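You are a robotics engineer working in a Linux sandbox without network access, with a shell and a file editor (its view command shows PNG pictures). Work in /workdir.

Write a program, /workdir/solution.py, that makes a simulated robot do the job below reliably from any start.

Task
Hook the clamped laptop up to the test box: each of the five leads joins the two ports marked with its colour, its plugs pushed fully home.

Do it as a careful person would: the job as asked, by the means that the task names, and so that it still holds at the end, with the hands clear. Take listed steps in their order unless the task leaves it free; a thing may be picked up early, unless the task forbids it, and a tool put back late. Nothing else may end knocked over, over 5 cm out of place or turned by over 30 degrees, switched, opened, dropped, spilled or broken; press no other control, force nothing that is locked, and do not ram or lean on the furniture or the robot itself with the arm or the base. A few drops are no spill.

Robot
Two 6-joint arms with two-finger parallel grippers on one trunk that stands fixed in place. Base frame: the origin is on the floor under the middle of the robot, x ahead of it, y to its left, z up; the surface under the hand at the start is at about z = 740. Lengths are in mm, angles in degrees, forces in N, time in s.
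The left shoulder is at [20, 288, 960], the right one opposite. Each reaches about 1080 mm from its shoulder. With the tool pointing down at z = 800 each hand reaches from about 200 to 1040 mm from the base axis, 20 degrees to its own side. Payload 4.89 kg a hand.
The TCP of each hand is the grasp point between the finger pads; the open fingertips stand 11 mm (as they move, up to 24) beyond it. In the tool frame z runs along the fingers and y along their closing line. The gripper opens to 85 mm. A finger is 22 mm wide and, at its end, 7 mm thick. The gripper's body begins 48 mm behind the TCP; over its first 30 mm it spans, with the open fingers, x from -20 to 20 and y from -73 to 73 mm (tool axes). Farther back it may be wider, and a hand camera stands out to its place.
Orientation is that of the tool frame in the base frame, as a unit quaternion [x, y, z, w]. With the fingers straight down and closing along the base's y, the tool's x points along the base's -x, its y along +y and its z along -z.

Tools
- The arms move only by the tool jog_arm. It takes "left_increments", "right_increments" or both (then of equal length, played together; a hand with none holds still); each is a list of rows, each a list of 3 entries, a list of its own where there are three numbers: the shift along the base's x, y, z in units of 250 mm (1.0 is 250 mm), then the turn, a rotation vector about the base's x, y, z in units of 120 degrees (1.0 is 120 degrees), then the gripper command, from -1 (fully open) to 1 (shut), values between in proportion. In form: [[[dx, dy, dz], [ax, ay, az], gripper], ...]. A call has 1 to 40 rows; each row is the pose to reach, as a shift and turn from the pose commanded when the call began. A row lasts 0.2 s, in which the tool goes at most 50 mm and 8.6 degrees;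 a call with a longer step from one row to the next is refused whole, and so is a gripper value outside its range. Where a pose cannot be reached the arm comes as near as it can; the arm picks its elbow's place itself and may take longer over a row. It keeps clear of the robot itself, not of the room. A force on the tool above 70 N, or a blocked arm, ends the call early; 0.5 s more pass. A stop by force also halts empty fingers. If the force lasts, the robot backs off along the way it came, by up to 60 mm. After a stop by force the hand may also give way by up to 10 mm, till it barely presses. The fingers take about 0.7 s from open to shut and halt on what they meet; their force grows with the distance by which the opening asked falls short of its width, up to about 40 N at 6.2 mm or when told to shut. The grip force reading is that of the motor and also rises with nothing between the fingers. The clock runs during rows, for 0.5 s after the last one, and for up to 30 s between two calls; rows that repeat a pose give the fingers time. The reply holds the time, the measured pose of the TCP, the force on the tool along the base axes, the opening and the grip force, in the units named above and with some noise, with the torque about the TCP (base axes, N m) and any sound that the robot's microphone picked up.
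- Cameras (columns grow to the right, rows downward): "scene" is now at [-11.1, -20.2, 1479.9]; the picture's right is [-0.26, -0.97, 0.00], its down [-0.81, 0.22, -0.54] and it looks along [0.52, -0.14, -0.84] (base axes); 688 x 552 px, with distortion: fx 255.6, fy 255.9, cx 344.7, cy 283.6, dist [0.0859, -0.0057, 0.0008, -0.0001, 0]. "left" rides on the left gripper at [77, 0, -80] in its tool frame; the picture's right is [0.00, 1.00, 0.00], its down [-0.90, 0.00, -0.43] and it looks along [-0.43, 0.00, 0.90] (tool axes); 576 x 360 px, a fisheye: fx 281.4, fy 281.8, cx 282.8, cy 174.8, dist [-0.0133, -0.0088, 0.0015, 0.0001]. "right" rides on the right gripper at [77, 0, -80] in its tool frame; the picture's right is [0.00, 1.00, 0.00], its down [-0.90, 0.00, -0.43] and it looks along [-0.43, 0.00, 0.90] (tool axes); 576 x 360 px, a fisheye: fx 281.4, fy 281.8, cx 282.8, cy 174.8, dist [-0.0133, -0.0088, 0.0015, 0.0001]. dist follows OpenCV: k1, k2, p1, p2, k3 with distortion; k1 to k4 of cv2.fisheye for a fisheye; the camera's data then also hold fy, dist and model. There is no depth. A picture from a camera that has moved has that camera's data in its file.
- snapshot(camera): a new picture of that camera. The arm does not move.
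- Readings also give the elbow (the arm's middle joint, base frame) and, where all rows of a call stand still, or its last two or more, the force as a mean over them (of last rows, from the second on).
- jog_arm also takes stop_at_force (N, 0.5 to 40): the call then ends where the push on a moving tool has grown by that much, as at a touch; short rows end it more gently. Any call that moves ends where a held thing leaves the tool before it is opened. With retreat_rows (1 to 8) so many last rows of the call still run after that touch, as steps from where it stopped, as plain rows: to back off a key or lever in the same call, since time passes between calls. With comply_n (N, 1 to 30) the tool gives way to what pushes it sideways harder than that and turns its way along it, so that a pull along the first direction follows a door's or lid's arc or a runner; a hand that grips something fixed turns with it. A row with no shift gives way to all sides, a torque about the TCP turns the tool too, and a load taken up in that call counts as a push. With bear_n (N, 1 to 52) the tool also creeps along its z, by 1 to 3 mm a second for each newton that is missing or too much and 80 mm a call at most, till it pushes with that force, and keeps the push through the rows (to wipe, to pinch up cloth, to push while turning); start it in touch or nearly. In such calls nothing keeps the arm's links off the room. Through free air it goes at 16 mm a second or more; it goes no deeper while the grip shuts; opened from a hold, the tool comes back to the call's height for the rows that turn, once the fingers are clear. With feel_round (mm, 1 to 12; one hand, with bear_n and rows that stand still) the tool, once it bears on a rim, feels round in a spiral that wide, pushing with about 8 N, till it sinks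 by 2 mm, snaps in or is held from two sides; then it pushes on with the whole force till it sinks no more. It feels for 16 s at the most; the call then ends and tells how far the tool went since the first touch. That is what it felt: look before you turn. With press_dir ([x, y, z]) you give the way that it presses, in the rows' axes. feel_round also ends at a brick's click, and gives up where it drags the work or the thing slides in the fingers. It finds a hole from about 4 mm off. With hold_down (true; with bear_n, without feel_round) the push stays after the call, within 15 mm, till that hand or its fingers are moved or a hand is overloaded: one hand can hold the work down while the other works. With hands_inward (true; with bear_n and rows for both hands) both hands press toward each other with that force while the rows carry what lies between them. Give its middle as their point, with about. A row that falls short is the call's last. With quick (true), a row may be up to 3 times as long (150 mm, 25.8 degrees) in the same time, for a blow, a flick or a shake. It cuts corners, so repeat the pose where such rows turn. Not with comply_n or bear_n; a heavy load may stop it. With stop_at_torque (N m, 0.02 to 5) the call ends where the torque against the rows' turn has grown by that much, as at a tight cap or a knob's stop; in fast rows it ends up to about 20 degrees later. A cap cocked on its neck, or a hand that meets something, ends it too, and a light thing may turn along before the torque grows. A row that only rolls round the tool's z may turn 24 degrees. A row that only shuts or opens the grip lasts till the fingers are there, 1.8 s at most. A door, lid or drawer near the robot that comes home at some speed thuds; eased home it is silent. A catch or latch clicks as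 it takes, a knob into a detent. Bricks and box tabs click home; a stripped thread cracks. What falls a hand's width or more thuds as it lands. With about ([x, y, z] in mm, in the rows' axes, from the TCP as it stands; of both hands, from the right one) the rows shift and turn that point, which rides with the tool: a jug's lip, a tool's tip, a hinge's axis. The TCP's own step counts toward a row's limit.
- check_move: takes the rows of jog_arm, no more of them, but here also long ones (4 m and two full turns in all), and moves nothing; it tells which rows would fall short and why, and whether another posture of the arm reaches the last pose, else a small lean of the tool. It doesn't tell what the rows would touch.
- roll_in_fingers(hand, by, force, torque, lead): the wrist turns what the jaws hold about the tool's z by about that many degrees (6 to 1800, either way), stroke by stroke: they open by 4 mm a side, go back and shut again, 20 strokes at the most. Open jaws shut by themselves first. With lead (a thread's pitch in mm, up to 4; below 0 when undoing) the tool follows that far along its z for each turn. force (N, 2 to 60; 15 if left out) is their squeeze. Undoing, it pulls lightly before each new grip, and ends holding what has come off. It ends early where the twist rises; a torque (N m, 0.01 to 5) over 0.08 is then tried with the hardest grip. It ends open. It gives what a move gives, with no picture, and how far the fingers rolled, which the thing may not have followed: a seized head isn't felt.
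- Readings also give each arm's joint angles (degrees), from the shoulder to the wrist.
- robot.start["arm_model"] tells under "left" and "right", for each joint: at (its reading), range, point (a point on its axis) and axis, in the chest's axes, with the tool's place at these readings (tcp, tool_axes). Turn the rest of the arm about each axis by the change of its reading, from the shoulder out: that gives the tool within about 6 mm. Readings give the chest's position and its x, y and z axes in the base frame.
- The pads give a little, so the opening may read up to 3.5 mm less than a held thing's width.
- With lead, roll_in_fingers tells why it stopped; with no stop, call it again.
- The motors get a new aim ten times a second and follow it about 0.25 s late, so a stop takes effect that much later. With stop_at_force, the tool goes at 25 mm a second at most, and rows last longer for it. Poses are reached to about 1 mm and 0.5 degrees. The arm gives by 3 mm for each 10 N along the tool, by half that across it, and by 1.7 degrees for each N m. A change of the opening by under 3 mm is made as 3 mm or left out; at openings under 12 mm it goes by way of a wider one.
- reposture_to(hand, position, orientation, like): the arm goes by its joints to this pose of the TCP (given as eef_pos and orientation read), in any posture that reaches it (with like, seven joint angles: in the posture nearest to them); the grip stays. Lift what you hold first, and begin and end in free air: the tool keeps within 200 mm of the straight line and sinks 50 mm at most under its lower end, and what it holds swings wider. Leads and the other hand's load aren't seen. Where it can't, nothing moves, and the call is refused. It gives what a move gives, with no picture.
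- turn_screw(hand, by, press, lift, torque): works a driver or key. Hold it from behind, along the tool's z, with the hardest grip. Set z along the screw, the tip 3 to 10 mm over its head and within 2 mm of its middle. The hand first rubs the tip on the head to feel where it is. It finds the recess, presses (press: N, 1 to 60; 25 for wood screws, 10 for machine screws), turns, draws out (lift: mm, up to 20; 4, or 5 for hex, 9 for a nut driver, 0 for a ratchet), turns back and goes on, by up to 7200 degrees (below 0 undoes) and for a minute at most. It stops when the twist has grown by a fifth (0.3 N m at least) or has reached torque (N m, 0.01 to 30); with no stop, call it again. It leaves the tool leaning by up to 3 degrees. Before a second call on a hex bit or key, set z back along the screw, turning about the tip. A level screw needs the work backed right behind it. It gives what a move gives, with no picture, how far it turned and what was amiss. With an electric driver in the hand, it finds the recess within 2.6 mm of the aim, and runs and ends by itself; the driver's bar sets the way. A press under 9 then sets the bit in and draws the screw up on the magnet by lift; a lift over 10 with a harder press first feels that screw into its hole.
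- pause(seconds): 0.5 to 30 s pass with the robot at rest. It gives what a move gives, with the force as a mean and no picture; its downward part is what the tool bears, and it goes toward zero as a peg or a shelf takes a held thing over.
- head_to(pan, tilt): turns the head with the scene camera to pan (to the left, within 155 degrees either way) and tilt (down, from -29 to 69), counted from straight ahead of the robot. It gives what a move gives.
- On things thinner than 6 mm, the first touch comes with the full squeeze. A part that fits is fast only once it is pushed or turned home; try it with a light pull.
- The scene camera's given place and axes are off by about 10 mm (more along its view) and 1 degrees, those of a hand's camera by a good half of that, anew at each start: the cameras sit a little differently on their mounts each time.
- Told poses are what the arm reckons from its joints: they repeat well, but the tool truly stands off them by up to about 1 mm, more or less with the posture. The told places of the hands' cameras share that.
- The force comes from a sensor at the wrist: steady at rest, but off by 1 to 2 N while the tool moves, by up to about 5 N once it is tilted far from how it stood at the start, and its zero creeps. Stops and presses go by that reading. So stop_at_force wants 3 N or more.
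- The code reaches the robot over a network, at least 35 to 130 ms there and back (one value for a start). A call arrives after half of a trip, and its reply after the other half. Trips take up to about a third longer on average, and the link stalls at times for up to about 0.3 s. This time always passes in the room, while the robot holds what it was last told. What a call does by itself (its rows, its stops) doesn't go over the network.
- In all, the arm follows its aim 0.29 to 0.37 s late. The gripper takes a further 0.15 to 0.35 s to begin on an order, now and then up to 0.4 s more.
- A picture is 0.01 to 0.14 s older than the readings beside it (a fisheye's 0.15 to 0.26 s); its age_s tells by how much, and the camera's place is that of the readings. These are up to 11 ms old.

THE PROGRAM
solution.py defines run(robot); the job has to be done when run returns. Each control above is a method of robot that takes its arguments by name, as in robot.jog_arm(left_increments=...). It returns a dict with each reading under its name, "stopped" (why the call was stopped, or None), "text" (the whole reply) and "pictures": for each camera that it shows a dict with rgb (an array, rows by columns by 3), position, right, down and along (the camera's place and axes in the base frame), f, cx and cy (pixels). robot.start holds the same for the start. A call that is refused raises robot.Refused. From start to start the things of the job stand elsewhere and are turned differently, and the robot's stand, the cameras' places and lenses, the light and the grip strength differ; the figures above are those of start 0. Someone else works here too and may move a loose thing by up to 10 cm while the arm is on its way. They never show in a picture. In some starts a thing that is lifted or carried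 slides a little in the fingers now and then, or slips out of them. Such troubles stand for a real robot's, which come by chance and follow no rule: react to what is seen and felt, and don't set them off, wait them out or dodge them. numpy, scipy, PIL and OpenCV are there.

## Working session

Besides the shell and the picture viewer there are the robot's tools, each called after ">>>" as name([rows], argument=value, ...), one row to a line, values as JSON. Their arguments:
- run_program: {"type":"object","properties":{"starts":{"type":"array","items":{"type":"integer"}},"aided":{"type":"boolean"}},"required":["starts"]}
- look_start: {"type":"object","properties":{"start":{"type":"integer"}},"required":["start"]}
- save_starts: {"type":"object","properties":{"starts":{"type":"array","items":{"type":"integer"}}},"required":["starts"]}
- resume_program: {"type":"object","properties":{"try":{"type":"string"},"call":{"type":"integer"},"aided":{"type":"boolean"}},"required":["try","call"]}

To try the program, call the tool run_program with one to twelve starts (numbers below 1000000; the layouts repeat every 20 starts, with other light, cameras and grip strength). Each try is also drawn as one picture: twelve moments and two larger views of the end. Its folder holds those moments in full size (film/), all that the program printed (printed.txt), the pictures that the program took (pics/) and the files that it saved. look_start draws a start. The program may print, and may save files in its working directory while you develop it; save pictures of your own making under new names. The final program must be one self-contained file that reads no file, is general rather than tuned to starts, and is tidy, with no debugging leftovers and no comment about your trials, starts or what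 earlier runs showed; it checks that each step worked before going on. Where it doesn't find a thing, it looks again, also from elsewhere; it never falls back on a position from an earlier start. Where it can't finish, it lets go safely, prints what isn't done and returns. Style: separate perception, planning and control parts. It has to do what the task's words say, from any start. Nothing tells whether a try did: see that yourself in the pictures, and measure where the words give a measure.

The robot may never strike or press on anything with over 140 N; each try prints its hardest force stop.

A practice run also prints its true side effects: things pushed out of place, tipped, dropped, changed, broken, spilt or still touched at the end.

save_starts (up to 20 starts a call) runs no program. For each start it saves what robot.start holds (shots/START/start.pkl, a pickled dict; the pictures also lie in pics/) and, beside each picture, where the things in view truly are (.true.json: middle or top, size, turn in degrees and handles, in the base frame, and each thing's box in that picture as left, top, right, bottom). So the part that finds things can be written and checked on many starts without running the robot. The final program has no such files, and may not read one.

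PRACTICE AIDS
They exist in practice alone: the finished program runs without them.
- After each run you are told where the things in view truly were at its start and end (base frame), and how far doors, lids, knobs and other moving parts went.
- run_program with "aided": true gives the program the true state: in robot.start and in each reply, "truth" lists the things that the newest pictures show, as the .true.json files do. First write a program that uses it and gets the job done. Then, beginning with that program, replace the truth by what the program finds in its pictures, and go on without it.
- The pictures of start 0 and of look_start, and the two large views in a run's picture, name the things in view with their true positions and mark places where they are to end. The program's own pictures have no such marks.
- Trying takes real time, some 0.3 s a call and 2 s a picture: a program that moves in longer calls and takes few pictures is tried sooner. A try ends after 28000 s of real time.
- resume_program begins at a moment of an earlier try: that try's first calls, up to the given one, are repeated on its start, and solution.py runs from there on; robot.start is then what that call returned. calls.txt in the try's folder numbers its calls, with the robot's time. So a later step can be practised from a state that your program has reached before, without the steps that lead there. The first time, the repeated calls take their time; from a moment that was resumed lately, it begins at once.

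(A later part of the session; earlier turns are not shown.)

>>> run_program(starts=[0,1,3,12], aided=true)

```text
start 0: the program ran to its end; ended at 725 s after 442 calls; force stops 0; side effects: none; picture: runs/011_start0/film.png
truly, at the start (base frame, mm): black power lead middle [367.0, -383.0, 743.0]; black power plug middle [318.0, -230.0, 745.0], turned 26.0 degrees; black power plug middle [275.0, -251.0, 745.0], turned 26.0 degrees; yellow network lead middle [482.0, 127.0, 743.0]; yellow network plug middle [516.0, -35.0, 746.0], turned 171.0 degrees; yellow network plug middle [469.0, -27.0, 746.0], turned 171.0 degrees; blue video lead middle [533.0, -372.0, 743.0]; blue video plug middle [480.0, -222.0, 745.0], turned 28.0 degrees; blue video plug middle [437.0, -244.0, 745.0], turned 28.0 degrees; red data lead middle [295.0, 50.0, 744.0]; red data plug middle [286.0, -110.0, 744.0], turned 165.0 degrees; red data plug middle [239.0, -99.0, 744.0], turned 166.0 degrees; green sound lead middle [340.0, 81.0, 742.0]; green sound plug middle [427.0, -56.0, 745.0], turned -156.0 degrees; green sound plug middle [383.0, -76.0, 745.0], turned -156.0 degrees
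truly, at the end (base frame, mm): black power lead middle [408.0, -13.0, 759.0]; black power plug middle [540.0, -180.0, 782.0], turned -91.0 degrees; black power plug middle [540.0, 151.0, 782.0], turned -90.0 degrees; yellow network lead middle [417.0, -9.0, 761.0]; yellow network plug middle [542.0, -139.0, 782.0], turned -92.0 degrees; yellow network plug middle [542.0, 113.0, 782.0], turned -90.0 degrees; blue video lead middle [390.0, -62.0, 753.0]; blue video plug middle [530.0, -182.0, 745.0], turned -88.0 degrees; blue video plug middle [539.0, 75.0, 782.0], turned -90.0 degrees; red data lead middle [400.0, -80.0, 758.0]; red data plug middle [539.0, 37.0, 782.0], turned -90.0 degrees; red data plug middle [539.0, -220.0, 781.0], turned -90.0 degrees; green sound lead middle [414.0, -84.0, 753.0]; green sound plug middle [543.0, -1.0, 782.0], turned -90.0 degrees; green sound plug middle [543.0, -260.0, 782.0], turned -90.0 degrees; slim battery pack middle [482.0, -893.0, 756.0], turned -91.0 degrees
 427.8 -228.6  745. ][119.   -0.1   0.5] laptop 52.30)
   hand_for  -> right
   examine  -> [v78, [ 427.5 -226.   744.9][118.1  -0.2   0.2]]
   pick_grasp  -> Grasp([ 436.9 -243.7  764.4][-61.9  13.  180. ] 34.00 15.50 True 1.71)
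      #406 to [ 436.9 -243.6  761.9] at [ 436.7 -243.3  764.9] F [ 0.6 -0.2 -0.3] M [0.03, 0.07, 0.03] op 34.6 0.0 STOP
      #407 to [ 436.7 -243.3  764.9] at [ 436.8 -243.6  766.2] F [-0.4 -0.4  1.4] M [0.03, 0.01, -0.02] op 20.1 39.3 
   pinch  -> 0.47
   take  -> [[-14.8  -0.   24.8][180.  -13.4 180. ], True]
#407 bring right blue laptop [-14.8  -0.   24.8][180.  -13.4 180. ]
      #408 to [ 436.7 -243.3  835.5] at [ 436.4 -243.6  835.4] F [-0.3 -0.3 -1.2] M [0.09, 0.03, -0.01] op 20.1 39.6 
      #409 to [511.   75.7 802.5] at [511.1  75.1 802.3] F [-0.   0.9 -1.1] M [-0.16, -0.11, 0.01] op 20.1 39.6 
   find_held v80 blue -> [Fit([531.2  75.8 781.8][ 0.6 -2.6 -0. ] 0.88), False]
   held: steady [-0.1  0.6  0.  -0.1 -2.3  0.4] 0.88 chosen [-0.1  0.6  0.  -0.1 -2.3  0.4]  hole [0.25, -0.08]
   bring  -> [[-14.6   0.6  24.7][179.6 -11.1 180. ], True]
#410 plug_in right blue laptop [-14.6   0.6  24.7][179.6 -11.1 180. ]
      #412 to [528.5  75.2 803.3] at [527.7  75.  802.4] F [-3.2  1.  -2.7] M [-0.1, 0.06, 0.01] op 20.1 39.6 
      #413 to [531.5  75.3 803.3] at [528.7  74.9 802.4] F [-7.5  1.4 -1.2] M [-0.1, 0.1, 0.02] op 20.1 39.8 
      #414 to [534.5  75.3 803.3] at [529.5  75.1 802.9] F [-13.5   1.1   0. ] M [-0.07, 0.24, 0.02] op 20.1 40.0 
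      #415 to [537.5  75.3 803.3] at [532.   75.5 802.9] F [-16.8   0.    0.3] M [-0.07, 0.33, 0.0] op 20.1 39.7 
      #416 ['heard: snap']
      #416 to [540.5  75.3 803.3] at [536.1  75.6 802.8] F [-16.8  -0.2  -0.4] M [-0.08, 0.27, 0.04] op 20.1 40.0 
      #417 to [542.5  75.3 803.3] at [536.2  75.6 802.9] F [-16.6   2.4  -0.8] M [-0.01, 0.37, 0.02] op 20.1 40.1 
      #418 to [536.5  75.3 803.3] at [535.9  75.5 802.7] F [-2.9  4.8 -3. ] M [-0.02, 0.17, 0.06] op 20.1 39.9 
   push  -> home
   seated_gap v81 blue -> -0.31
#421 choose 
   ranks v82 blue(545,-181,4)=24
   choose  -> Move(blue [ 545.5 -180.8  745.1][ 4.3 -0.1 -0.2] box 24.39)
   hand_for  -> right
Setback: the blue plug is not where it was seen
#428 let_go right
#429 choose 
   ranks v84 blue(545,-181,3)=24
   choose  -> Move(blue [ 545.4 -181.4  745.1][ 3.4 -0.1 -0.2] box 24.40)
   hand_for  -> right
Setback: the blue plug is not where it was seen
#436 let_go right
seated 9
sim time 718.2 cpu 46 calls 438 views 86

start 1: the program ran to its end; ended at 649 s after 386 calls; force stops 0; side effects: none; picture: runs/011_start1/film.png
truly, at the start (base frame, mm): black power lead middle [423.0, -64.0, 743.0]; black power plug middle [504.0, 74.0, 745.0], turned -22.0 degrees; black power plug middle [459.0, 92.0, 745.0], turned -22.0 degrees; yellow network lead middle [570.0, 351.0, 745.0]; yellow network plug middle [639.0, 205.0, 746.0], turned -163.0 degrees; yellow network plug middle [593.0, 191.0, 747.0], turned -163.0 degrees; blue video lead middle [616.0, -52.0, 743.0]; blue video plug middle [627.0, 108.0, 745.0], turned 38.0 degrees; blue video plug middle [589.0, 78.0, 745.0], turned 38.0 degrees; red data lead middle [550.0, 313.0, 742.0]; red data plug middle [488.0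, 166.0, 744.0], turned 149.0 degrees; red data plug middle [447.0, 191.0, 744.0], turned 149.0 degrees; green sound lead middle [307.0, 247.0, 731.0]; green sound plug middle [391.0, 112.0, 745.0], turned -153.0 degrees; green sound plug middle [348.0, 91.0, 745.0], turned -154.0 degrees
truly, at the end (base frame, mm): black power lead middle [458.0, -74.0, 749.0]; black power plug middle [640.0, -30.0, 782.0], turned -90.0 degrees; black power plug middle [451.0, 96.0, 746.0], turned -18.0 degrees; yellow network lead middle [496.0, 140.0, 762.0]; yellow network plug middle [642.0, 263.0, 782.0], turned -90.0 degrees; yellow network plug middle [642.0, 10.0, 782.0], turned -91.0 degrees; blue video lead middle [483.0, 166.0, 756.0]; blue video plug middle [639.0, 225.0, 782.0], turned 90.0 degrees; blue video plug middle [492.0, 317.0, 752.0], turned 144.0 degrees; red data lead middle [501.0, 71.0, 766.0]; red data plug middle [639.0, 187.0, 782.0], turned -90.0 degrees; red data plug middle [639.0, -70.0, 782.0], turned -91.0 degrees; green sound lead middle [301.0, 236.0, 726.0]; green sound plug middle [385.0, 98.0, 745.0], turned -144.0 degrees; green sound plug middle [348.0, 91.0, 745.0], turned -153.0 degrees; slim battery pack middle [490.0, -743.0, 756.0], turned -90.0 degrees
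th the tool turned by [28.0, -5.0, -9
      check: right hand would fall short: row 2, 3 (row 2: joint 3 at its end (1 is at the shoulder); short by 70.0 mm and 3.0 degrees; no clear posture reaches the last pose from here; it does with the tool turned by [26.0, -13.0, -
      check: right hand would fall short: row 2, 3 (row 2: joint 3 at its end (1 is at the shoulder); short by 29.0 mm and 1.0 degrees; no clear posture reaches the last pose from here; it does with the tool turned by [10.0, -11.0, -
Setback: the right hand cannot get to its viewpoint
#357 let_go right
#358 choose 
   ranks v72 blue(500,337,53)=37 green(352,81,-64)=71 green(392,88,-54)=67 black(454,109,75)=54
   choose  -> Move(black [453.7 109.4 745.7][74.8  0.1 -0. ] laptop 54.09)
   hand_for  -> right
   examine  -> [v73, [456.4 114.7 745.6][72.2 -0.2  0.1]]
   pick_grasp  -> Grasp([447.6  87.3 765.9][-107.8   13.  -180. ] 15.50 24.00 True 15.17)
      #369 to [446.5  84.1 763.4] at [446.9  83.8 770.3] F [0.1 0.9 1.2] M [-0.16, 0.01, -0.01] op 16.0 0.0 STOP
      #370 to [446.9  83.8 770.3] at [446.7  83.4 774.8] F [-0.4 -0.4  7.1] M [-0.2, 0.01, -0.02] op 0.0 34.1 
   pinch  -> 4.38
Setback: the fingers did not close on the black plug
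#370 let_go right
#372 choose 
   ranks v75 blue(499,335,58)=37 green(351,80,-65)=71 green(391,89,-53)=68 black(297,2,-90)=56
   choose  -> Move(blue [498.8 335.  745.4][57.6  0.   0.2] box 36.70)
   hand_for  -> right
      check: right hand would fall short: row 1, 2 (row 1: joint 3 at its end (1 is at the shoulder); short by 197.0 mm and 37.0 degrees; no clear posture reaches the last pose from here; it does with the tool turned by [25.0, -16.0,
      check: right hand would fall short: row 1, 2 (row 1: joint 3 at its end (1 is at the shoulder); short by 174.0 mm and 23.0 degrees; no clear posture reaches the last pose from here; it does with the tool turned by [19.0, -23.0,
      check: right hand would fall short: row 1, 2 (row 1: joint 3 at its end (1 is at the shoulder); short by 144.0 mm and 12.0 degrees; no clear posture reaches the last pose from here; it does with the tool turned by [26.0, -12.0,
      check: right hand would fall short: row 1, 2 (row 1: joint 3 at its end (1 is at the shoulder); short by 58.0 mm and 0.0 degrees; no clear posture reaches the last pose from here; it does with the tool turned by [10.0, -11.0, -
Setback: the right hand cannot get to its viewpoint
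#380 let_go right
seated 6
sim time 640.6 cpu 49 calls 382 views 76

start 3: the program ran to its end; ended at 46 s after 23 calls; force stops 0; side effects: none; picture: runs/011_start3/film.png
truly, at the start (base frame, mm): black power lead middle [309.0, -88.0, 743.0]; black power plug middle [332.0, 71.0, 745.0], turned 0.0 degrees; black power plug middle [284.0, 70.0, 745.0], turned 0.0 degrees; yellow network lead middle [546.0, 249.0, 743.0]; yellow network plug middle [599.0, 97.0, 746.0], turned -170.0 degrees; yellow network plug middle [554.0, 88.0, 746.0], turned -169.0 degrees; blue video lead middle [517.0, -204.0, 743.0]; blue video plug middle [480.0, -49.0, 745.0], turned 22.0 degrees; blue video plug middle [436.0, -66.0, 745.0], turned 22.0 degrees; red data lead middle [397.0, 248.0, 742.0]; red data plug middle [420.0, 116.0, 744.0], turned -145.0 degrees; red data plug middle [381.0, 88.0, 744.0], turned -145.0 degrees; green sound lead middle [367.0, 395.0, 742.0]; green sound plug middle [372.0, 232.0, 745.0], turned 173.0 degrees; green sound plug middle [324.0, 238.0, 745.0], turned 173.0 degrees
truly, at the end (base frame, mm): black power lead middle [309.0, -88.0, 743.0]; black power plug middle [332.0, 71.0, 745.0], turned 0.0 degrees; black power plug middle [284.0, 70.0, 745.0], turned 0.0 degrees; yellow network lead middle [546.0, 249.0, 743.0]; yellow network plug middle [599.0, 97.0, 746.0], turned -170.0 degrees; yellow network plug middle [554.0, 88.0, 746.0], turned -169.0 degrees; blue video lead middle [517.0, -204.0, 743.0]; blue video plug middle [480.0, -49.0, 745.0], turned 22.0 degrees; blue video plug middle [436.0, -66.0, 745.0], turned 22.0 degrees; red data lead middle [397.0, 248.0, 742.0]; red data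 plug middle [420.0, 116.0, 744.0], turned -145.0 degrees; red data plug middle [381.0, 88.0, 744.0], turned -145.0 degrees; green sound lead middle [367.0, 395.0, 742.0]; green sound plug middle [372.0, 232.0, 745.0], turned 173.0 degrees; green sound plug middle [324.0, 238.0, 745.0], turned 173.0 degrees
#4 survey_ports right .
Traceback (most recent call last):
  File "solution.py", line 1527, in run
    else: job.run()
          ~~~~~~~^^
  File "solution.py", line 1427, in run
    self.prepare()
    ~~~~~~~~~~~~^^
  File "solution.py", line 1546, in _prep2
    _prep(s)
    ~~~~~^^^
  File "solution.py", line 1200, in prepare
    self.survey_ports(hand, frames)
    ~~~~~~~~~~~~~~~~~^^^^^^^^^^^^^^
  File "solution.py", line 1486, in w
    try: r = fn(*a, **k)
             ~~^^^^^^^^^
  File "solution.py", line 1192, in survey_ports
    hand.glide(*([tool] if survey.seen(device) else self.route(hand, tool)))
    ~~~~~~~~~~^^^^^^^^^^^^^^^^^^^^^^^^^^^^^^^^^^^^^^^^^^^^^^^^^^^^^^^^^^^^^^
  File "solution.py", line 1115, in glide
    raise Setback(f"the {self.side} hand fell short")
<run_path>.Setback: the right hand fell short

sim time 46.2 cpu 3 calls 23 views 9
Traceback (most recent call last):
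  File "solution.py", line 1531, in run
    job.look_down(job.active, job.site.frame.apply([-85, 0, 0]), 385.0, [0.0]); job.park(job.active)
                              ^^^^^^^^^^^^^^
AttributeError: 'NoneType' object has no attribute 'frame'

start 12: the program ran to its end; ended at 571 s after 338 calls; force stops 0; side effects: none; picture: runs/011_start12/film.png
truly, at the start (base frame, mm): black power lead middle [263.0, -245.0, 739.0]; black power plug middle [331.0, -101.0, 745.0], turned -18.0 degrees; black power plug middle [285.0, -86.0, 745.0], turned -18.0 degrees; yellow network lead middle [507.0, 258.0, 743.0]; yellow network plug middle [568.0, 108.0, 746.0], turned -166.0 degrees; yellow network plug middle [521.0, 97.0, 746.0], turned -166.0 degrees; blue video lead middle [540.0, -242.0, 743.0]; blue video plug middle [493.0, -89.0, 745.0], turned 26.0 degrees; blue video plug middle [450.0, -110.0, 745.0], turned 26.0 degrees; red data lead middle [341.0, 201.0, 743.0]; red data plug middle [410.0, 56.0, 744.0], turned -164.0 degrees; red data plug middle [363.0, 44.0, 744.0], turned -160.0 degrees; green sound lead middle [265.0, 255.0, 737.0]; green sound plug middle [359.0, 125.0, 745.0], turned -160.0 degrees; green sound plug middle [315.0, 100.0, 745.0], turned -152.0 degrees
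truly, at the end (base frame, mm): black power lead middle [458.0, 84.0, 761.0]; black power plug middle [590.0, -80.0, 782.0], turned -90.0 degrees; black power plug middle [590.0, 251.0, 782.0], turned -90.0 degrees; yellow network lead middle [447.0, 85.0, 757.0]; yellow network plug middle [591.0, 213.0, 782.0], turned -90.0 degrees; yellow network plug middle [592.0, -40.0, 782.0], turned -90.0 degrees; blue video lead middle [468.0, -12.0, 760.0]; blue video plug middle [589.0, -200.0, 782.0], turned -91.0 degrees; blue video plug middle [589.0, 175.0, 782.0], turned -89.0 degrees; red data lead middle [447.0, 26.0, 759.0]; red data plug middle [589.0, 137.0, 782.0], turned -90.0 degrees; red data plug middle [589.0, -120.0, 781.0], turned -91.0 degrees; green sound lead middle [447.0, -25.0, 759.0]; green sound plug middle [593.0, 99.0, 782.0], turned -90.0 degrees; green sound plug middle [593.0, -160.0, 782.0], turned -90.0 degrees; slim battery pack middle [440.0, -793.0, 756.0], turned -90.0 degrees
t [586.  -80.9 803.8] F [-16.3  -2.2   4.8] M [0.04, 0.02, -0.01] op 10.8 32.9 
      #303 to [592.4 -81.1 803.1] at [586.1 -80.9 803.8] F [-22.   -2.4   6.2] M [0.0, 0.1, -0.02] op 10.8 32.7 
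      #304 to [586.4 -81.1 803.1] at [585.9 -80.9 803.5] F [-5.  -1.2  2.1] M [0.06, -0.08, 0.01] op 10.8 32.4 
   push  -> home
   seated_gap v64 black -> -0.96
#307 choose 
   ranks v65 black(296,-68,66)=52
   choose  -> Move(black [296.1 -68.4 745.8][65.6  0.  -0. ] laptop 51.85)
   hand_for  -> right
   examine  -> [v66, [292.4 -71.7 745.7][66.5 -0.4 -0. ]]
   pick_grasp  -> Grasp([284.4 -90.2 765.7][-113.5   13.  -180. ] 24.90 15.50 True 1.71)
      #318 to [284.2 -90.1 763.2] at [283.8 -90.4 765.9] F [-0.3  0.5  1.1] M [-0.11, -0.03, -0.02] op 25.3 0.1 STOP
      #319 to [283.8 -90.4 765.9] at [283.7 -90.5 766.3] F [-0.8 -0.3  2.7] M [-0.18, 0.23, 0.02] op 10.8 33.3 
   pinch  -> 0.22
   take  -> [[-15.7  -0.   24.7][180.  -11.6 180. ], True]
#319 bring right black laptop [-15.7  -0.   24.7][180.  -11.6 180. ]
      #320 to [283.8 -90.4 836.3] at [283.9 -90.1 836.5] F [-0.6 -0.   0.3] M [-0.05, -0.05, -0.02] op 10.8 32.5 
      #321 to [561.8 250.6 803.3] at [562.2 251.  803.2] F [-0.3 -0.5  0.7] M [0.09, -0.02, 0.06] op 10.8 33.1 
   find_held v68 black -> [Fit([582.5 251.6 782.2][-0.  -0.2  0.1] 0.72), False]
   held: steady [-0.1  0.5 -0.1  0.  -0.  -0. ] 0.72 chosen [-0.1  0.5 -0.1  0.  -0.  -0. ]  hole [0.48, 0.15]
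   bring  -> [[-15.6   0.5  24.8][-180.   -11.6  180. ], True]
#322 plug_in right black laptop [-15.6   0.5  24.8][-180.   -11.6  180. ]
      #324 to [578.4 250.2 803.4] at [578.  250.3 803.8] F [-3.2 -1.1  0.4] M [0.04, -0.07, 0.01] op 10.8 32.9 
      #325 to [581.4 250.2 803.4] at [579.8 250.3 803.5] F [-6.3 -1.6  0.8] M [0.0, -0.04, -0.01] op 10.8 33.0 
      #326 to [584.4 250.2 803.4] at [581.  250.3 804. ] F [-10.4  -2.8   1.4] M [0.0, 0.04, -0.03] op 10.8 32.6 
      #327 to [587.4 250.2 803.4] at [583.4 250.5 803.7] F [-12.1  -3.5   1.7] M [0.05, 0.1, -0.03] op 10.8 32.3 
      #328 ['heard: snap']
      #328 to [590.4 250.2 803.4] at [586.  250.6 803.7] F [-13.9  -3.6   2.7] M [-0.02, 0.07, -0.05] op 10.8 33.1 
      #329 to [592.4 250.2 803.4] at [586.  250.7 803.7] F [-20.1  -5.    3.8] M [-0.03, 0.04, -0.08] op 10.8 32.9 
      #330 to [586.3 250.2 803.4] at [585.9 250.6 803.5] F [-4.7 -2.   0.7] M [0.04, -0.03, 0.01] op 10.8 32.7 
   push  -> home
   seated_gap v69 black -> -0.75
seated 10
sim time 563.2 cpu 31 calls 334 views 70
```

```bash
cd /workdir && ls runs | tail -8 && cut -c1-260 runs/011_start1/printed.txt | grep -v '^      #' | head -220
```

```text
007_start0
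008_start0
009_start0
010_start0
011_start0
011_start1
011_start12
011_start3
#4 survey_ports right .
#20 survey_ports left .
left mount [-3.52, -4.68, 2.19, -0.54, 0.41, 0.42] ['[654.4 224.8 782.1][0.2 0.  0. ]', '[654.4 -70.2 782.3][0.1 0.  0. ]'] err 0.14 ['kybrg', 'ykrgb'] edge 358.0
right mount [2.53, -7.2, 5.09, 0.5, 0.18, -0.66] ['[654.8 225.3 781.6][0.1 0.  0. ]', '[654.8 -69.8 781.7][0.1 0.  0. ]'] err 0.08 ['kybrg', 'ykrgb'] edge 358.0
#37 choose 
   ranks v16 yellow(597,182,-73)=47 yellow(642,196,-73)=44 blue(579,91,127)=49 blue(617,120,127)=45 red(480,153,-121)=57 red(439,178,-121)=61 green(353,81,-65)=71 green(396,102,-65)=67 black(510,88,68)=55 black(465,105,68)=60
   choose  -> Move(yellow [642.3 196.3 746.4][-72.6   0.    0.9] laptop 43.62)
   hand_for  -> left
   examine  -> [v17, [641.9 193.1 746.3][-72.9  -0.2   0. ]]
   pick_grasp  -> Grasp([607.  305.3 764.1][104.1   0.  180. ] 15.40 117.60 False 45.04)
#45 tug left yellow [641.9 193.1 746.3][-72.9  -0.2   0. ] Grasp([607.  305.3 764.1][104.1   0.  180. ] 15.40 117.60 False 45.04)
   pinch  -> 0.44
#48 set_down left [541.5 329.2 764.5][104.   -0.1 179.9] 20.00
#52 choose 
   ranks v18 yellow(546,348,108)=66 yellow(588,210,-73)=47 blue(580,90,128)=49 blue(618,120,128)=45 red(480,153,-121)=57 red(439,177,-121)=61 green(396,102,-65)=67 green(353,80,-64)=71 black(510,88,68)=55 black(465,106,68)=60
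   choose  -> Move(blue [617.6 119.9 745.4][127.5   0.   -0.8] box 44.77)
   hand_for  -> right
   examine  -> [v19, [616.7 120.  745.1][128.   -1.2   0.1]]
   pick_grasp  -> Grasp([617.6 111.9 769.1][ -55.6  -19.7 -169.4] 34.00 16.00 False 37.11)
#61 tug right blue [616.7 120.  745.1][128.   -1.2   0.1] Grasp([617.6 111.9 769.1][ -55.6  -19.7 -169.4] 34.00 16.00 False 37.11)
   pinch  -> -0.24
#64 set_down right [544.8 173.4 768.9][ -55.7  -19.8 -169.5] 20.00
#68 choose 
   ranks v20 yellow(546,345,107)=60 yellow(587,210,-74)=48 blue(545,173,130)=50 blue(578,103,127)=49 red(480,153,-121)=57 red(438,177,-120)=61 green(353,81,-61)=71 green(395,102,-65)=67 black(509,87,68)=55 black(465,105,68)=60
   choose  -> Move(yellow [587.  210.  746.4][-74.1   0.1   0.2] laptop 47.60)
   hand_for  -> left
   examine  -> [v21, [588.  207.1 746.4][-72.1   0.2   0.2]]
   pick_grasp  -> Grasp([531.1 362.2 764.1][119.9   0.  180. ] 15.40 165.60 False 92.91)
#77 tug left yellow [588.  207.1 746.4][-72.1   0.2   0.2] Grasp([531.1 362.2 764.1][119.9   0.  180. ] 15.40 165.60 False 92.91)
   pinch  -> 6.34
#80 set_down left [416.6 459.1 770.4][120.1   0.4 179.9] 20.00
#84 choose 
   ranks v22 yellow(580,265,-67)=67 yellow(505,321,-50)=56 blue(545,173,130)=50 blue(579,103,127)=49 red(480,153,-121)=57 red(439,177,-121)=61 green(353,80,-65)=71 green(396,102,-65)=67 black(509,88,68)=55 black(465,105,68)=60
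   choose  -> Move(blue [578.7 102.9 745.4][127.3   0.1  -0.3] laptop 48.67)
   hand_for  -> right
   examine  -> [v23, [578.3 102.8 745.2][128.1  -0.9  -0.4]]
   pick_grasp  -> Grasp([602.9  71.8 766.3][-54.9 -20.  180. ] 21.00 47.80 False 63.23)
#93 tug right blue [578.3 102.8 745.2][128.1  -0.9  -0.4] Grasp([602.9  71.8 766.3][-54.9 -20.  180. ] 21.00 47.80 False 63.23)
   pinch  -> 0.33
#96 set_down right [555.7 -10.4 766.6][ -55.   -19.9 -179.9] 20.00
#100 choose 
   ranks v24 yellow(580,265,-67)=66 yellow(504,323,-50)=56 blue(523,76,116)=53 blue(533,23,122)=52 red(480,153,-121)=57 red(438,178,-121)=61 green(395,103,-65)=67 green(353,82,-62)=71 black(465,106,68)=60 black(509,88,67)=68
   choose  -> Move(blue [533.2  22.8 745.5][121.9   0.    0.1] laptop 51.67)
   hand_for  -> right
   examine  -> [v25, [532.4  22.3 745.2][124.8  -0.7  -0.4]]
   pick_grasp  -> Grasp([547.    1.3 764.9][-55.2  13.  180. ] 34.00 21.00 True 38.51)
   pinch  -> 0.05
   take  -> [[-20.2   0.   25.9][180.  -12.5 180. ], True]
#112 bring right blue laptop [-20.2   0.   25.9][180.  -12.5 180. ]
   find_held v27 blue -> [Fit([632.2 225.2 781.8][ 0.8  0.4 -0.1] 0.57), False]
   held: steady [ 0.2 -0.   0.  -0.3  0.3  0.4] 0.57 chosen [ 0.2 -0.   0.  -0.3  0.3  0.4]  hole [0.07, 0.32]
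   bring  -> [[-20.4  -0.   25.9][179.6 -12.8 179.8], True]
#115 plug_in right blue laptop [-20.4  -0.   25.9][179.6 -12.8 179.8]
Setback: the right hand fell short
#116 let_go right
#116 set_down right [544.4 227.7 767.2][179.2  12.6 179.1] 36.69
#121 choose 
   ranks v28 yellow(580,265,-67)=68 yellow(504,322,-50)=56 blue(619,211,-41)=45 blue(536,251,152)=51 red(479,153,-121)=57 red(438,177,-121)=81 green(353,81,-62)=71 green(395,102,-65)=67 black(508,88,70)=55 black(296,80,94)=76
   choose  -> Move(blue [619.  211.  745.5][-41.   -0.    0.4] laptop 45.00)
   hand_for  -> left
   examine  -> [v29, [619.4 209.5 745.6][-38.2   1.1   0.3]]
   pick_grasp  -> Grasp([603.7 221.8 764.9][ 141.8   13.  -180. ] 34.00 15.50 True 1.71)
   pinch  -> 0.45
   take  -> [[-15.1  -0.   24.7][180. -16. 180.], True]
#134 bring left blue laptop [-15.1  -0.   24.7][180. -16. 180.]
   find_held v31 blue -> [Fit([630.9 224.2 781.8][0.4 8.4 0.1] 0.90), True]
   held: steady [-0.  -0.3  0.1  0.2  0.5  0.3] 0.7 chosen [-0.1 -0.3 -0.3  0.1  8.5  0.2] SLID hole [-0.14, 0.13]
   bring  -> [[-14.9  -0.3  25. ][ 179.8  -24.5 -179.8], True]
#137 plug_in left blue laptop [-14.9  -0.3  25. ][ 179.8  -24.5 -179.8]
   push  -> home
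   seated_gap v32 blue -> -1.01
#147 choose 
   ranks v33 yellow(580,265,-67)=68 yellow(504,322,-50)=56 blue(576,248,5)=34 red(438,178,-124)=62 red(479,153,-124)=77 green(353,81,-65)=71 green(396,102,-65)=67 black(509,88,68)=55 black(463,118,73)=80
   choose  -> Move(blue [576.3 248.5 745.5][ 4.6  0.1 -0. ] box 33.93)
   hand_for  -> left
   examine  -> [v34, [577.7 244.5 745.5][5.7 0.7 0.9]]
   pick_grasp  -> Grasp([555.3 242.3 765.4][-174.3   13.  -180. ] 27.00 18.00 True 5.16)
Setback: the blue plug has moved
#157 let_go left
#158 choose 
   ranks v36 yellow(580,266,-67)=68 yellow(504,322,-50)=56 blue(576,249,5)=34 red(437,178,-125)=62 red(478,153,-125)=77 green(352,81,-65)=71 green(395,102,-65)=67 black(509,88,68)=55 black(461,120,64)=80
   choose  -> Move(blue [575.9 248.7 745.5][ 5.   0.1 -0. ] box 34.17)
   hand_for  -> left
   examine  -> [v37, [577.6 244.3 745.5][5.3 0.5 1. ]]
   pick_grasp  -> Grasp([555.2 242.2 765.4][-174.7   13.  -180. ] 27.00 18.00 True 4.43)
Setback: the blue plug has moved
#168 let_go left
#169 choose 
   ranks v39 yellow(580,265,-67)=68 yellow(504,322,-50)=56 blue(576,248,5)=34 red(438,178,-124)=62 red(479,153,-124)=77 green(353,80,-65)=71 green(396,102,-65)=67 black(509,88,68)=55 black(465,119,69)=79
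   choose  -> Move(black [509.2  87.6 745.7][68.3 -0.1 -0. ] box 55.41)
   hand_for  -> right
   examine  -> [v40, [508.7  88.9 745.4][69.5 -0.6  0.1]]
   pick_grasp  -> Grasp([501.7  70.  765.5][-110.5   13.   180. ] 24.90 15.50 True 1.71)
   pinch  -> 0.38
   take  -> [[-15.6   0.   24.8][180.  -11.5 180. ], True]
#182 bring right black box [-15.6   0.   24.8][180.  -11.5 180. ]
   find_held v42 black -> [Fit([631.5 -29.6 781.9][ 0.2 -0.  -0.2] 0.78), False]
   held: steady [ 0.3  0.3  0.2 -0.   0.5  0.1] 0.78 chosen [ 0.3  0.3  0.2 -0.   0.5  0.1]  hole [0.02, 0.12]
   bring  -> [[-15.9   0.3  24.6][ 179.9  -11.9 -180. ], True]
#185 plug_in right black box [-15.9   0.3  24.6][ 179.9  -11.9 -180. ]
   push  -> home
   seated_gap v43 black -> -1.00
#196 choose 
   ranks v44 yellow(580,265,-67)=68 yellow(504,322,-50)=56 blue(576,249,5)=33 red(437,178,-124)=62 red(478,154,-124)=77 green(352,81,-65)=71 green(395,102,-65)=67 black(297,2,-90)=56
   choose  -> Move(black [297.5   2.  745.7][-90.2  -0.   -0. ] laptop 56.03)
   hand_for  -> left
Setback: the black plug is not where it was seen
#204 let_go left
#205 choose 
   ranks v46 yellow(580,265,-67)=68 yellow(504,323,-50)=56 blue(576,248,5)=34 red(437,178,-125)=62 red(478,153,-124)=77 green(396,102,-65)=67 green(353,81,-65)=71 black(464,116,69)=60
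   choose  -> Move(yellow [503.9 322.9 746.5][-49.8   0.1   0.5] box 56.28)
   hand_for  -> left
   examine  -> [v47, [507.  318.6 746.3][-47.7  -0.6   0.4]]
   pick_grasp  -> Grasp([493.6 333.3 765.2][ 132.3   13.  -180. ] 29.00 15.50 True 1.71)
   pinch  -> 0.38
   take  -> [[-14.9  -0.   23.9][180.  -12.5 180. ], True]
#217 bring left yellow box [-14.9  -0.   23.9][180.  -12.5 180. ]
   find_held v49 yellow -> [Fit([626.9   9.8 782.1][-0.   0.7 -0.1] 0.72), False]
   held: steady [ 0.2  0.   0.1 -0.2  0.6 -0.2] 0.72 chosen [ 0.2  0.   0.1 -0.2  0.6 -0.2]  hole [0.24, -0.19]
   bring  -> [[-15.2   0.   23.8][-179.8  -13.1  179.7], True]
#220 plug_in left yellow box [-15.2   0.   23.8][-179.8  -13.1  179.7]
   push  -> home
   seated_gap v50 yellow -> -0.03
#231 choose 
   ranks v51 yellow(615,275,11)=27 blue(576,250,5)=49 red(437,178,-124)=81 red(480,152,-120)=77 green(352,80,-65)=71 green(387,95,-54)=88 black(465,116,69)=59
   choose  -> Move(yellow [615.1 275.4 746.4][10.7  0.   0.4] laptop 26.62)
   hand_for  -> left
   examine  -> [v52, [615.2 274.9 746.3][10.8 -0.5 -0.1]]
   pick_grasp  -> Grasp([594.9 272.9 767. ][-168.    12.9 -174.9] 29.00 15.50 True 6.71)
   pinch  -> 0.20
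   take  -> [[-16.    0.   24.9][180.  -12.2 180. ], True]
#243 bring left yellow laptop [-16.    0.   24.9][180.  -12.2 180. ]
   find_held v54 yellow -> [Fit([627.7 263.2 781.9][-0.   0.9 -0.4] 0.80), False]
   held: steady [ 0.3 -0.1  0.2 -0.4  0.7 -0. ] 0.8 chosen [ 0.3 -0.1  0.2 -0.4  0.7 -0. ]  hole [0.17, -0.22]
   bring  -> [[-16.3  -0.1  24.8][-180.   -12.9  179.6], True]
#246 plug_in left yellow laptop [-16.3  -0.1  24.8][-180.   -12.9  179.6]
   push  -> home
   seated_gap v55 yellow -> -0.76
#257 choose 
   ranks v56 blue(576,251,8)=33 red(479,153,-123)=77 red(439,178,-128)=63 green(352,81,-65)=71 green(391,89,-52)=68 black(298,-2,-89)=56
   choose  -> Move(red [439.2 178.  744.4][-128.4    0.2    0. ] box 63.09)
   hand_for  -> left
   examine  -> [v57, [439.5 177.3 744.4][-126.    -0.1   -0.1]]
   pick_grasp  -> Grasp([494.  255.8 764. ][ 54.   0. 180.] 20.20 95.60 False 41.16)
#265 tug left red [439.5 177.3 744.4][-126.    -0.1   -0.1] Grasp([494.  255.8 764. ][ 54.   0. 180.] 20.20 95.60 False 41.16)
   pinch  -> 0.20
#268 set_down left [487.1 300.  764.2][  54.     0.1 -179.8] 20.00
#272 choose 
   ranks v58 blue(574,257,10)=43 red(480,153,-120)=77 red(443,215,-114)=61 green(353,81,-62)=71 green(391,89,-52)=68 black(299,-1,-89)=56
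   choose  -> Move(red [442.7 215.3 744.4][-113.9   -0.2    0. ] box 60.91)
   hand_for  -> left
   examine  -> [v59, [442.3 214.6 744.4][-114.7   -0.1    0.1]]
   pick_grasp  -> Grasp([450.8 233.1 765.1][ 65.3  13.  180. ] 30.00 15.50 True 1.71)
   pinch  -> 0.55
   take  -> [[-15.1  -0.   26.1][180.  -13.5 180. ], True]
#284 bring left red box [-15.1  -0.   26.1][180.  -13.5 180. ]
   find_held v61 red -> [Fit([630.8 -70.4 782.1][-0.2 -0.   0.1] 0.78), False]
   held: steady [ 0.1 -0.   0.1 -0.   0.  -0.3] 0.78 chosen [ 0.1 -0.   0.1 -0.   0.  -0.3]  hole [0.1, -0.24]
   bring  -> [[-15.3  -0.   26. ][-179.7  -13.5  179.9], True]
#287 plug_in left red box [-15.3  -0.   26. ][-179.7  -13.5  179.9]
   push  -> home
   seated_gap v62 red -> -0.17
#297 choose 
   ranks v63 red(510,147,-74)=55 green(352,80,-64)=71 green(390,88,-52)=87 black(454,109,75)=60
   choose  -> Move(red [510.4 147.  744.5][-74.4  -0.   -0.1] laptop 54.79)
   hand_for  -> left
   examine  -> [v64, [510.1 145.7 744.4][-75.6  -0.1   0.3]]
   pick_grasp  -> Grasp([468.3 226.4 764. ][161.4   0.  180. ] 20.20 95.60 False 65.84)
#305 tug left red [510.1 145.7 744.4][-75.6  -0.1   0.3] Grasp([468.3 226.4 764. ][161.4   0.  180. ] 20.20 95.60 False 65.84)
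   pinch  -> 0.40
#308 set_down left [408.6 330.4 764.4][161.6  -0.  179.9] 20.00
#312 choose 
   ranks v65 blue(500,338,57)=37 red(439,296,18)=43 green(352,80,-65)=71 green(391,89,-55)=87 black(454,106,72)=60
   choose  -> Move(blue [499.9 338.2 745.4][57.5  0.1 -0. ] box 36.59)
   hand_for  -> right
      check: right hand would fall short: row 2, 3 (row 2: joint 3 at its end (1 is at the shoulder); short by 98.0 mm and 8.0 degrees; no clear posture reaches the last pose from here)
      check: right hand would fall short: row 2, 3 (row 2: joint 3 at its end (1 is at the shoulder); short by 91.0 mm and 6.0 degrees; no clear posture reaches the last pose from here; it does with the tool turned by [19.0, -23.0, 0
      check: right hand would fall short: row 2, 3 (row 2: joint 3 at its end (1 is at the shoulder); short by 73.0 mm and 3.0 degrees; no clear posture reaches the last pose from here; it does with the tool turned by [26.0, -12.0, -
      check: right hand would fall short: row 2, 3 (row 2: joint 3 at its end (1 is at the shoulder); short by 31.0 mm and 1.0 degrees; no clear posture reaches the last pose from here; it does with the tool turned by [27.0, 0.0, -13
Setback: the right hand cannot get to its viewpoint
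#321 let_go right
#322 choose 
   ranks v66 blue(500,336,53)=37 red(438,296,19)=43 green(352,80,-65)=71 green(391,89,-55)=87 black(297,82,94)=56
   choose  -> Move(red [438.2 295.9 744.5][18.9 -0.2 -0.3] laptop 43.35)
   hand_for  -> left
   examine  -> [v67, [439.4 296.1 744.4][19.5 -0.3 -0. ]]
   pick_grasp  -> Grasp([420.2 289.3 765.1][-160.5   13.  -180. ] 30.00 15.50 True 1.71)
   pinch  -> 0.55
   take  -> [[-14.9   0.   25.8][180.  -13.4 180. ], True]
#335 bring left red laptop [-14.9   0.   25.8][180.  -13.4 180. ]
   find_held v69 red -> [Fit([631.5 187.1 781.9][1.  0.1 0.3] 0.78), False]
   held: steady [ 0.2 -0.2  0.1  0.1  0.2  0.3] 0.78 chosen [ 0.2 -0.2  0.1  0.1  0.2  0.3]  hole [-0.13, -0.02]
   bring  -> [[-15.1  -0.2  25.8][ 179.7  -13.6 -179.8], True]
#338 plug_in left red laptop [-15.1  -0.2  25.8][ 179.7  -13.6 -179.8]
   push  -> home
   seated_gap v70 red -> 0.30
#348 choose 
   ranks v71 blue(500,336,53)=37 green(353,80,-65)=71 green(392,88,-53)=67 black(453,106,75)=59
   choose  -> Move(blue [500.2 336.5 745.5][53.  -0.   0.1] box 36.66)
   hand_for  -> right
      check: right hand would fall short: row 2, 3 (row 2: joint 3 at its end (1 is at the shoulder); short by 96.0 mm and 7.0 degrees; no clear posture reaches the last pose from here; it does with the tool turned by [24.0, -18.0, 0
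      check: right hand would fall short: row 2, 3 (row 2: joint 3 at its end (1 is at the shoulder); short by 87.0 mm and 5.0 degrees; no clear posture reaches the last pose from here; it does with the tool turned by [28.0, -5.0, -9
      check: right hand would fall short: row 2, 3 (row 2: joint 3 at its end (1 is at the shoulder); short by 70.0 mm and 3.0 degrees; no clear posture reaches the last pose from here; it does with the tool turned by [26.0, -13.0, -
      check: right hand would fall short: row 2, 3 (row 2: joint 3 at its end (1 is at the shoulder); short by 29.0 mm and 1.0 degrees; no clear posture reaches the last pose from here; it does with the tool turned by [10.0, -11.0, -
Setback: the right hand cannot get to its viewpoint
#357 let_go right
#358 choose 
   ranks v72 blue(500,337,53)=37 green(352,81,-64)=71 green(392,88,-54)=67 black(454,109,75)=54
   choose  -> Move(black [453.7 109.4 745.7][74.8  0.1 -0. ] laptop 54.09)
   hand_for  -> right
   examine  -> [v73, [456.4 114.7 745.6][72.2 -0.2  0.1]]
   pick_grasp  -> Grasp([447.6  87.3 765.9][-107.8   13.  -180. ] 15.50 24.00 True 15.17)
   pinch  -> 4.38
Setback: the fingers did not close on the black plug
#370 let_go right
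#372 choose 
   ranks v75 blue(499,335,58)=37 green(351,80,-65)=71 green(391,89,-53)=68 black(297,2,-90)=56
   choose  -> Move(blue [498.8 335.  745.4][57.6  0.   0.2] box 36.70)
   hand_for  -> right
      check: right hand would fall short: row 1, 2 (row 1: joint 3 at its end (1 is at the shoulder); short by 197.0 mm and 37.0 degrees; no clear posture reaches the last pose from here; it does with the tool turned by [25.0, -16.0,
```

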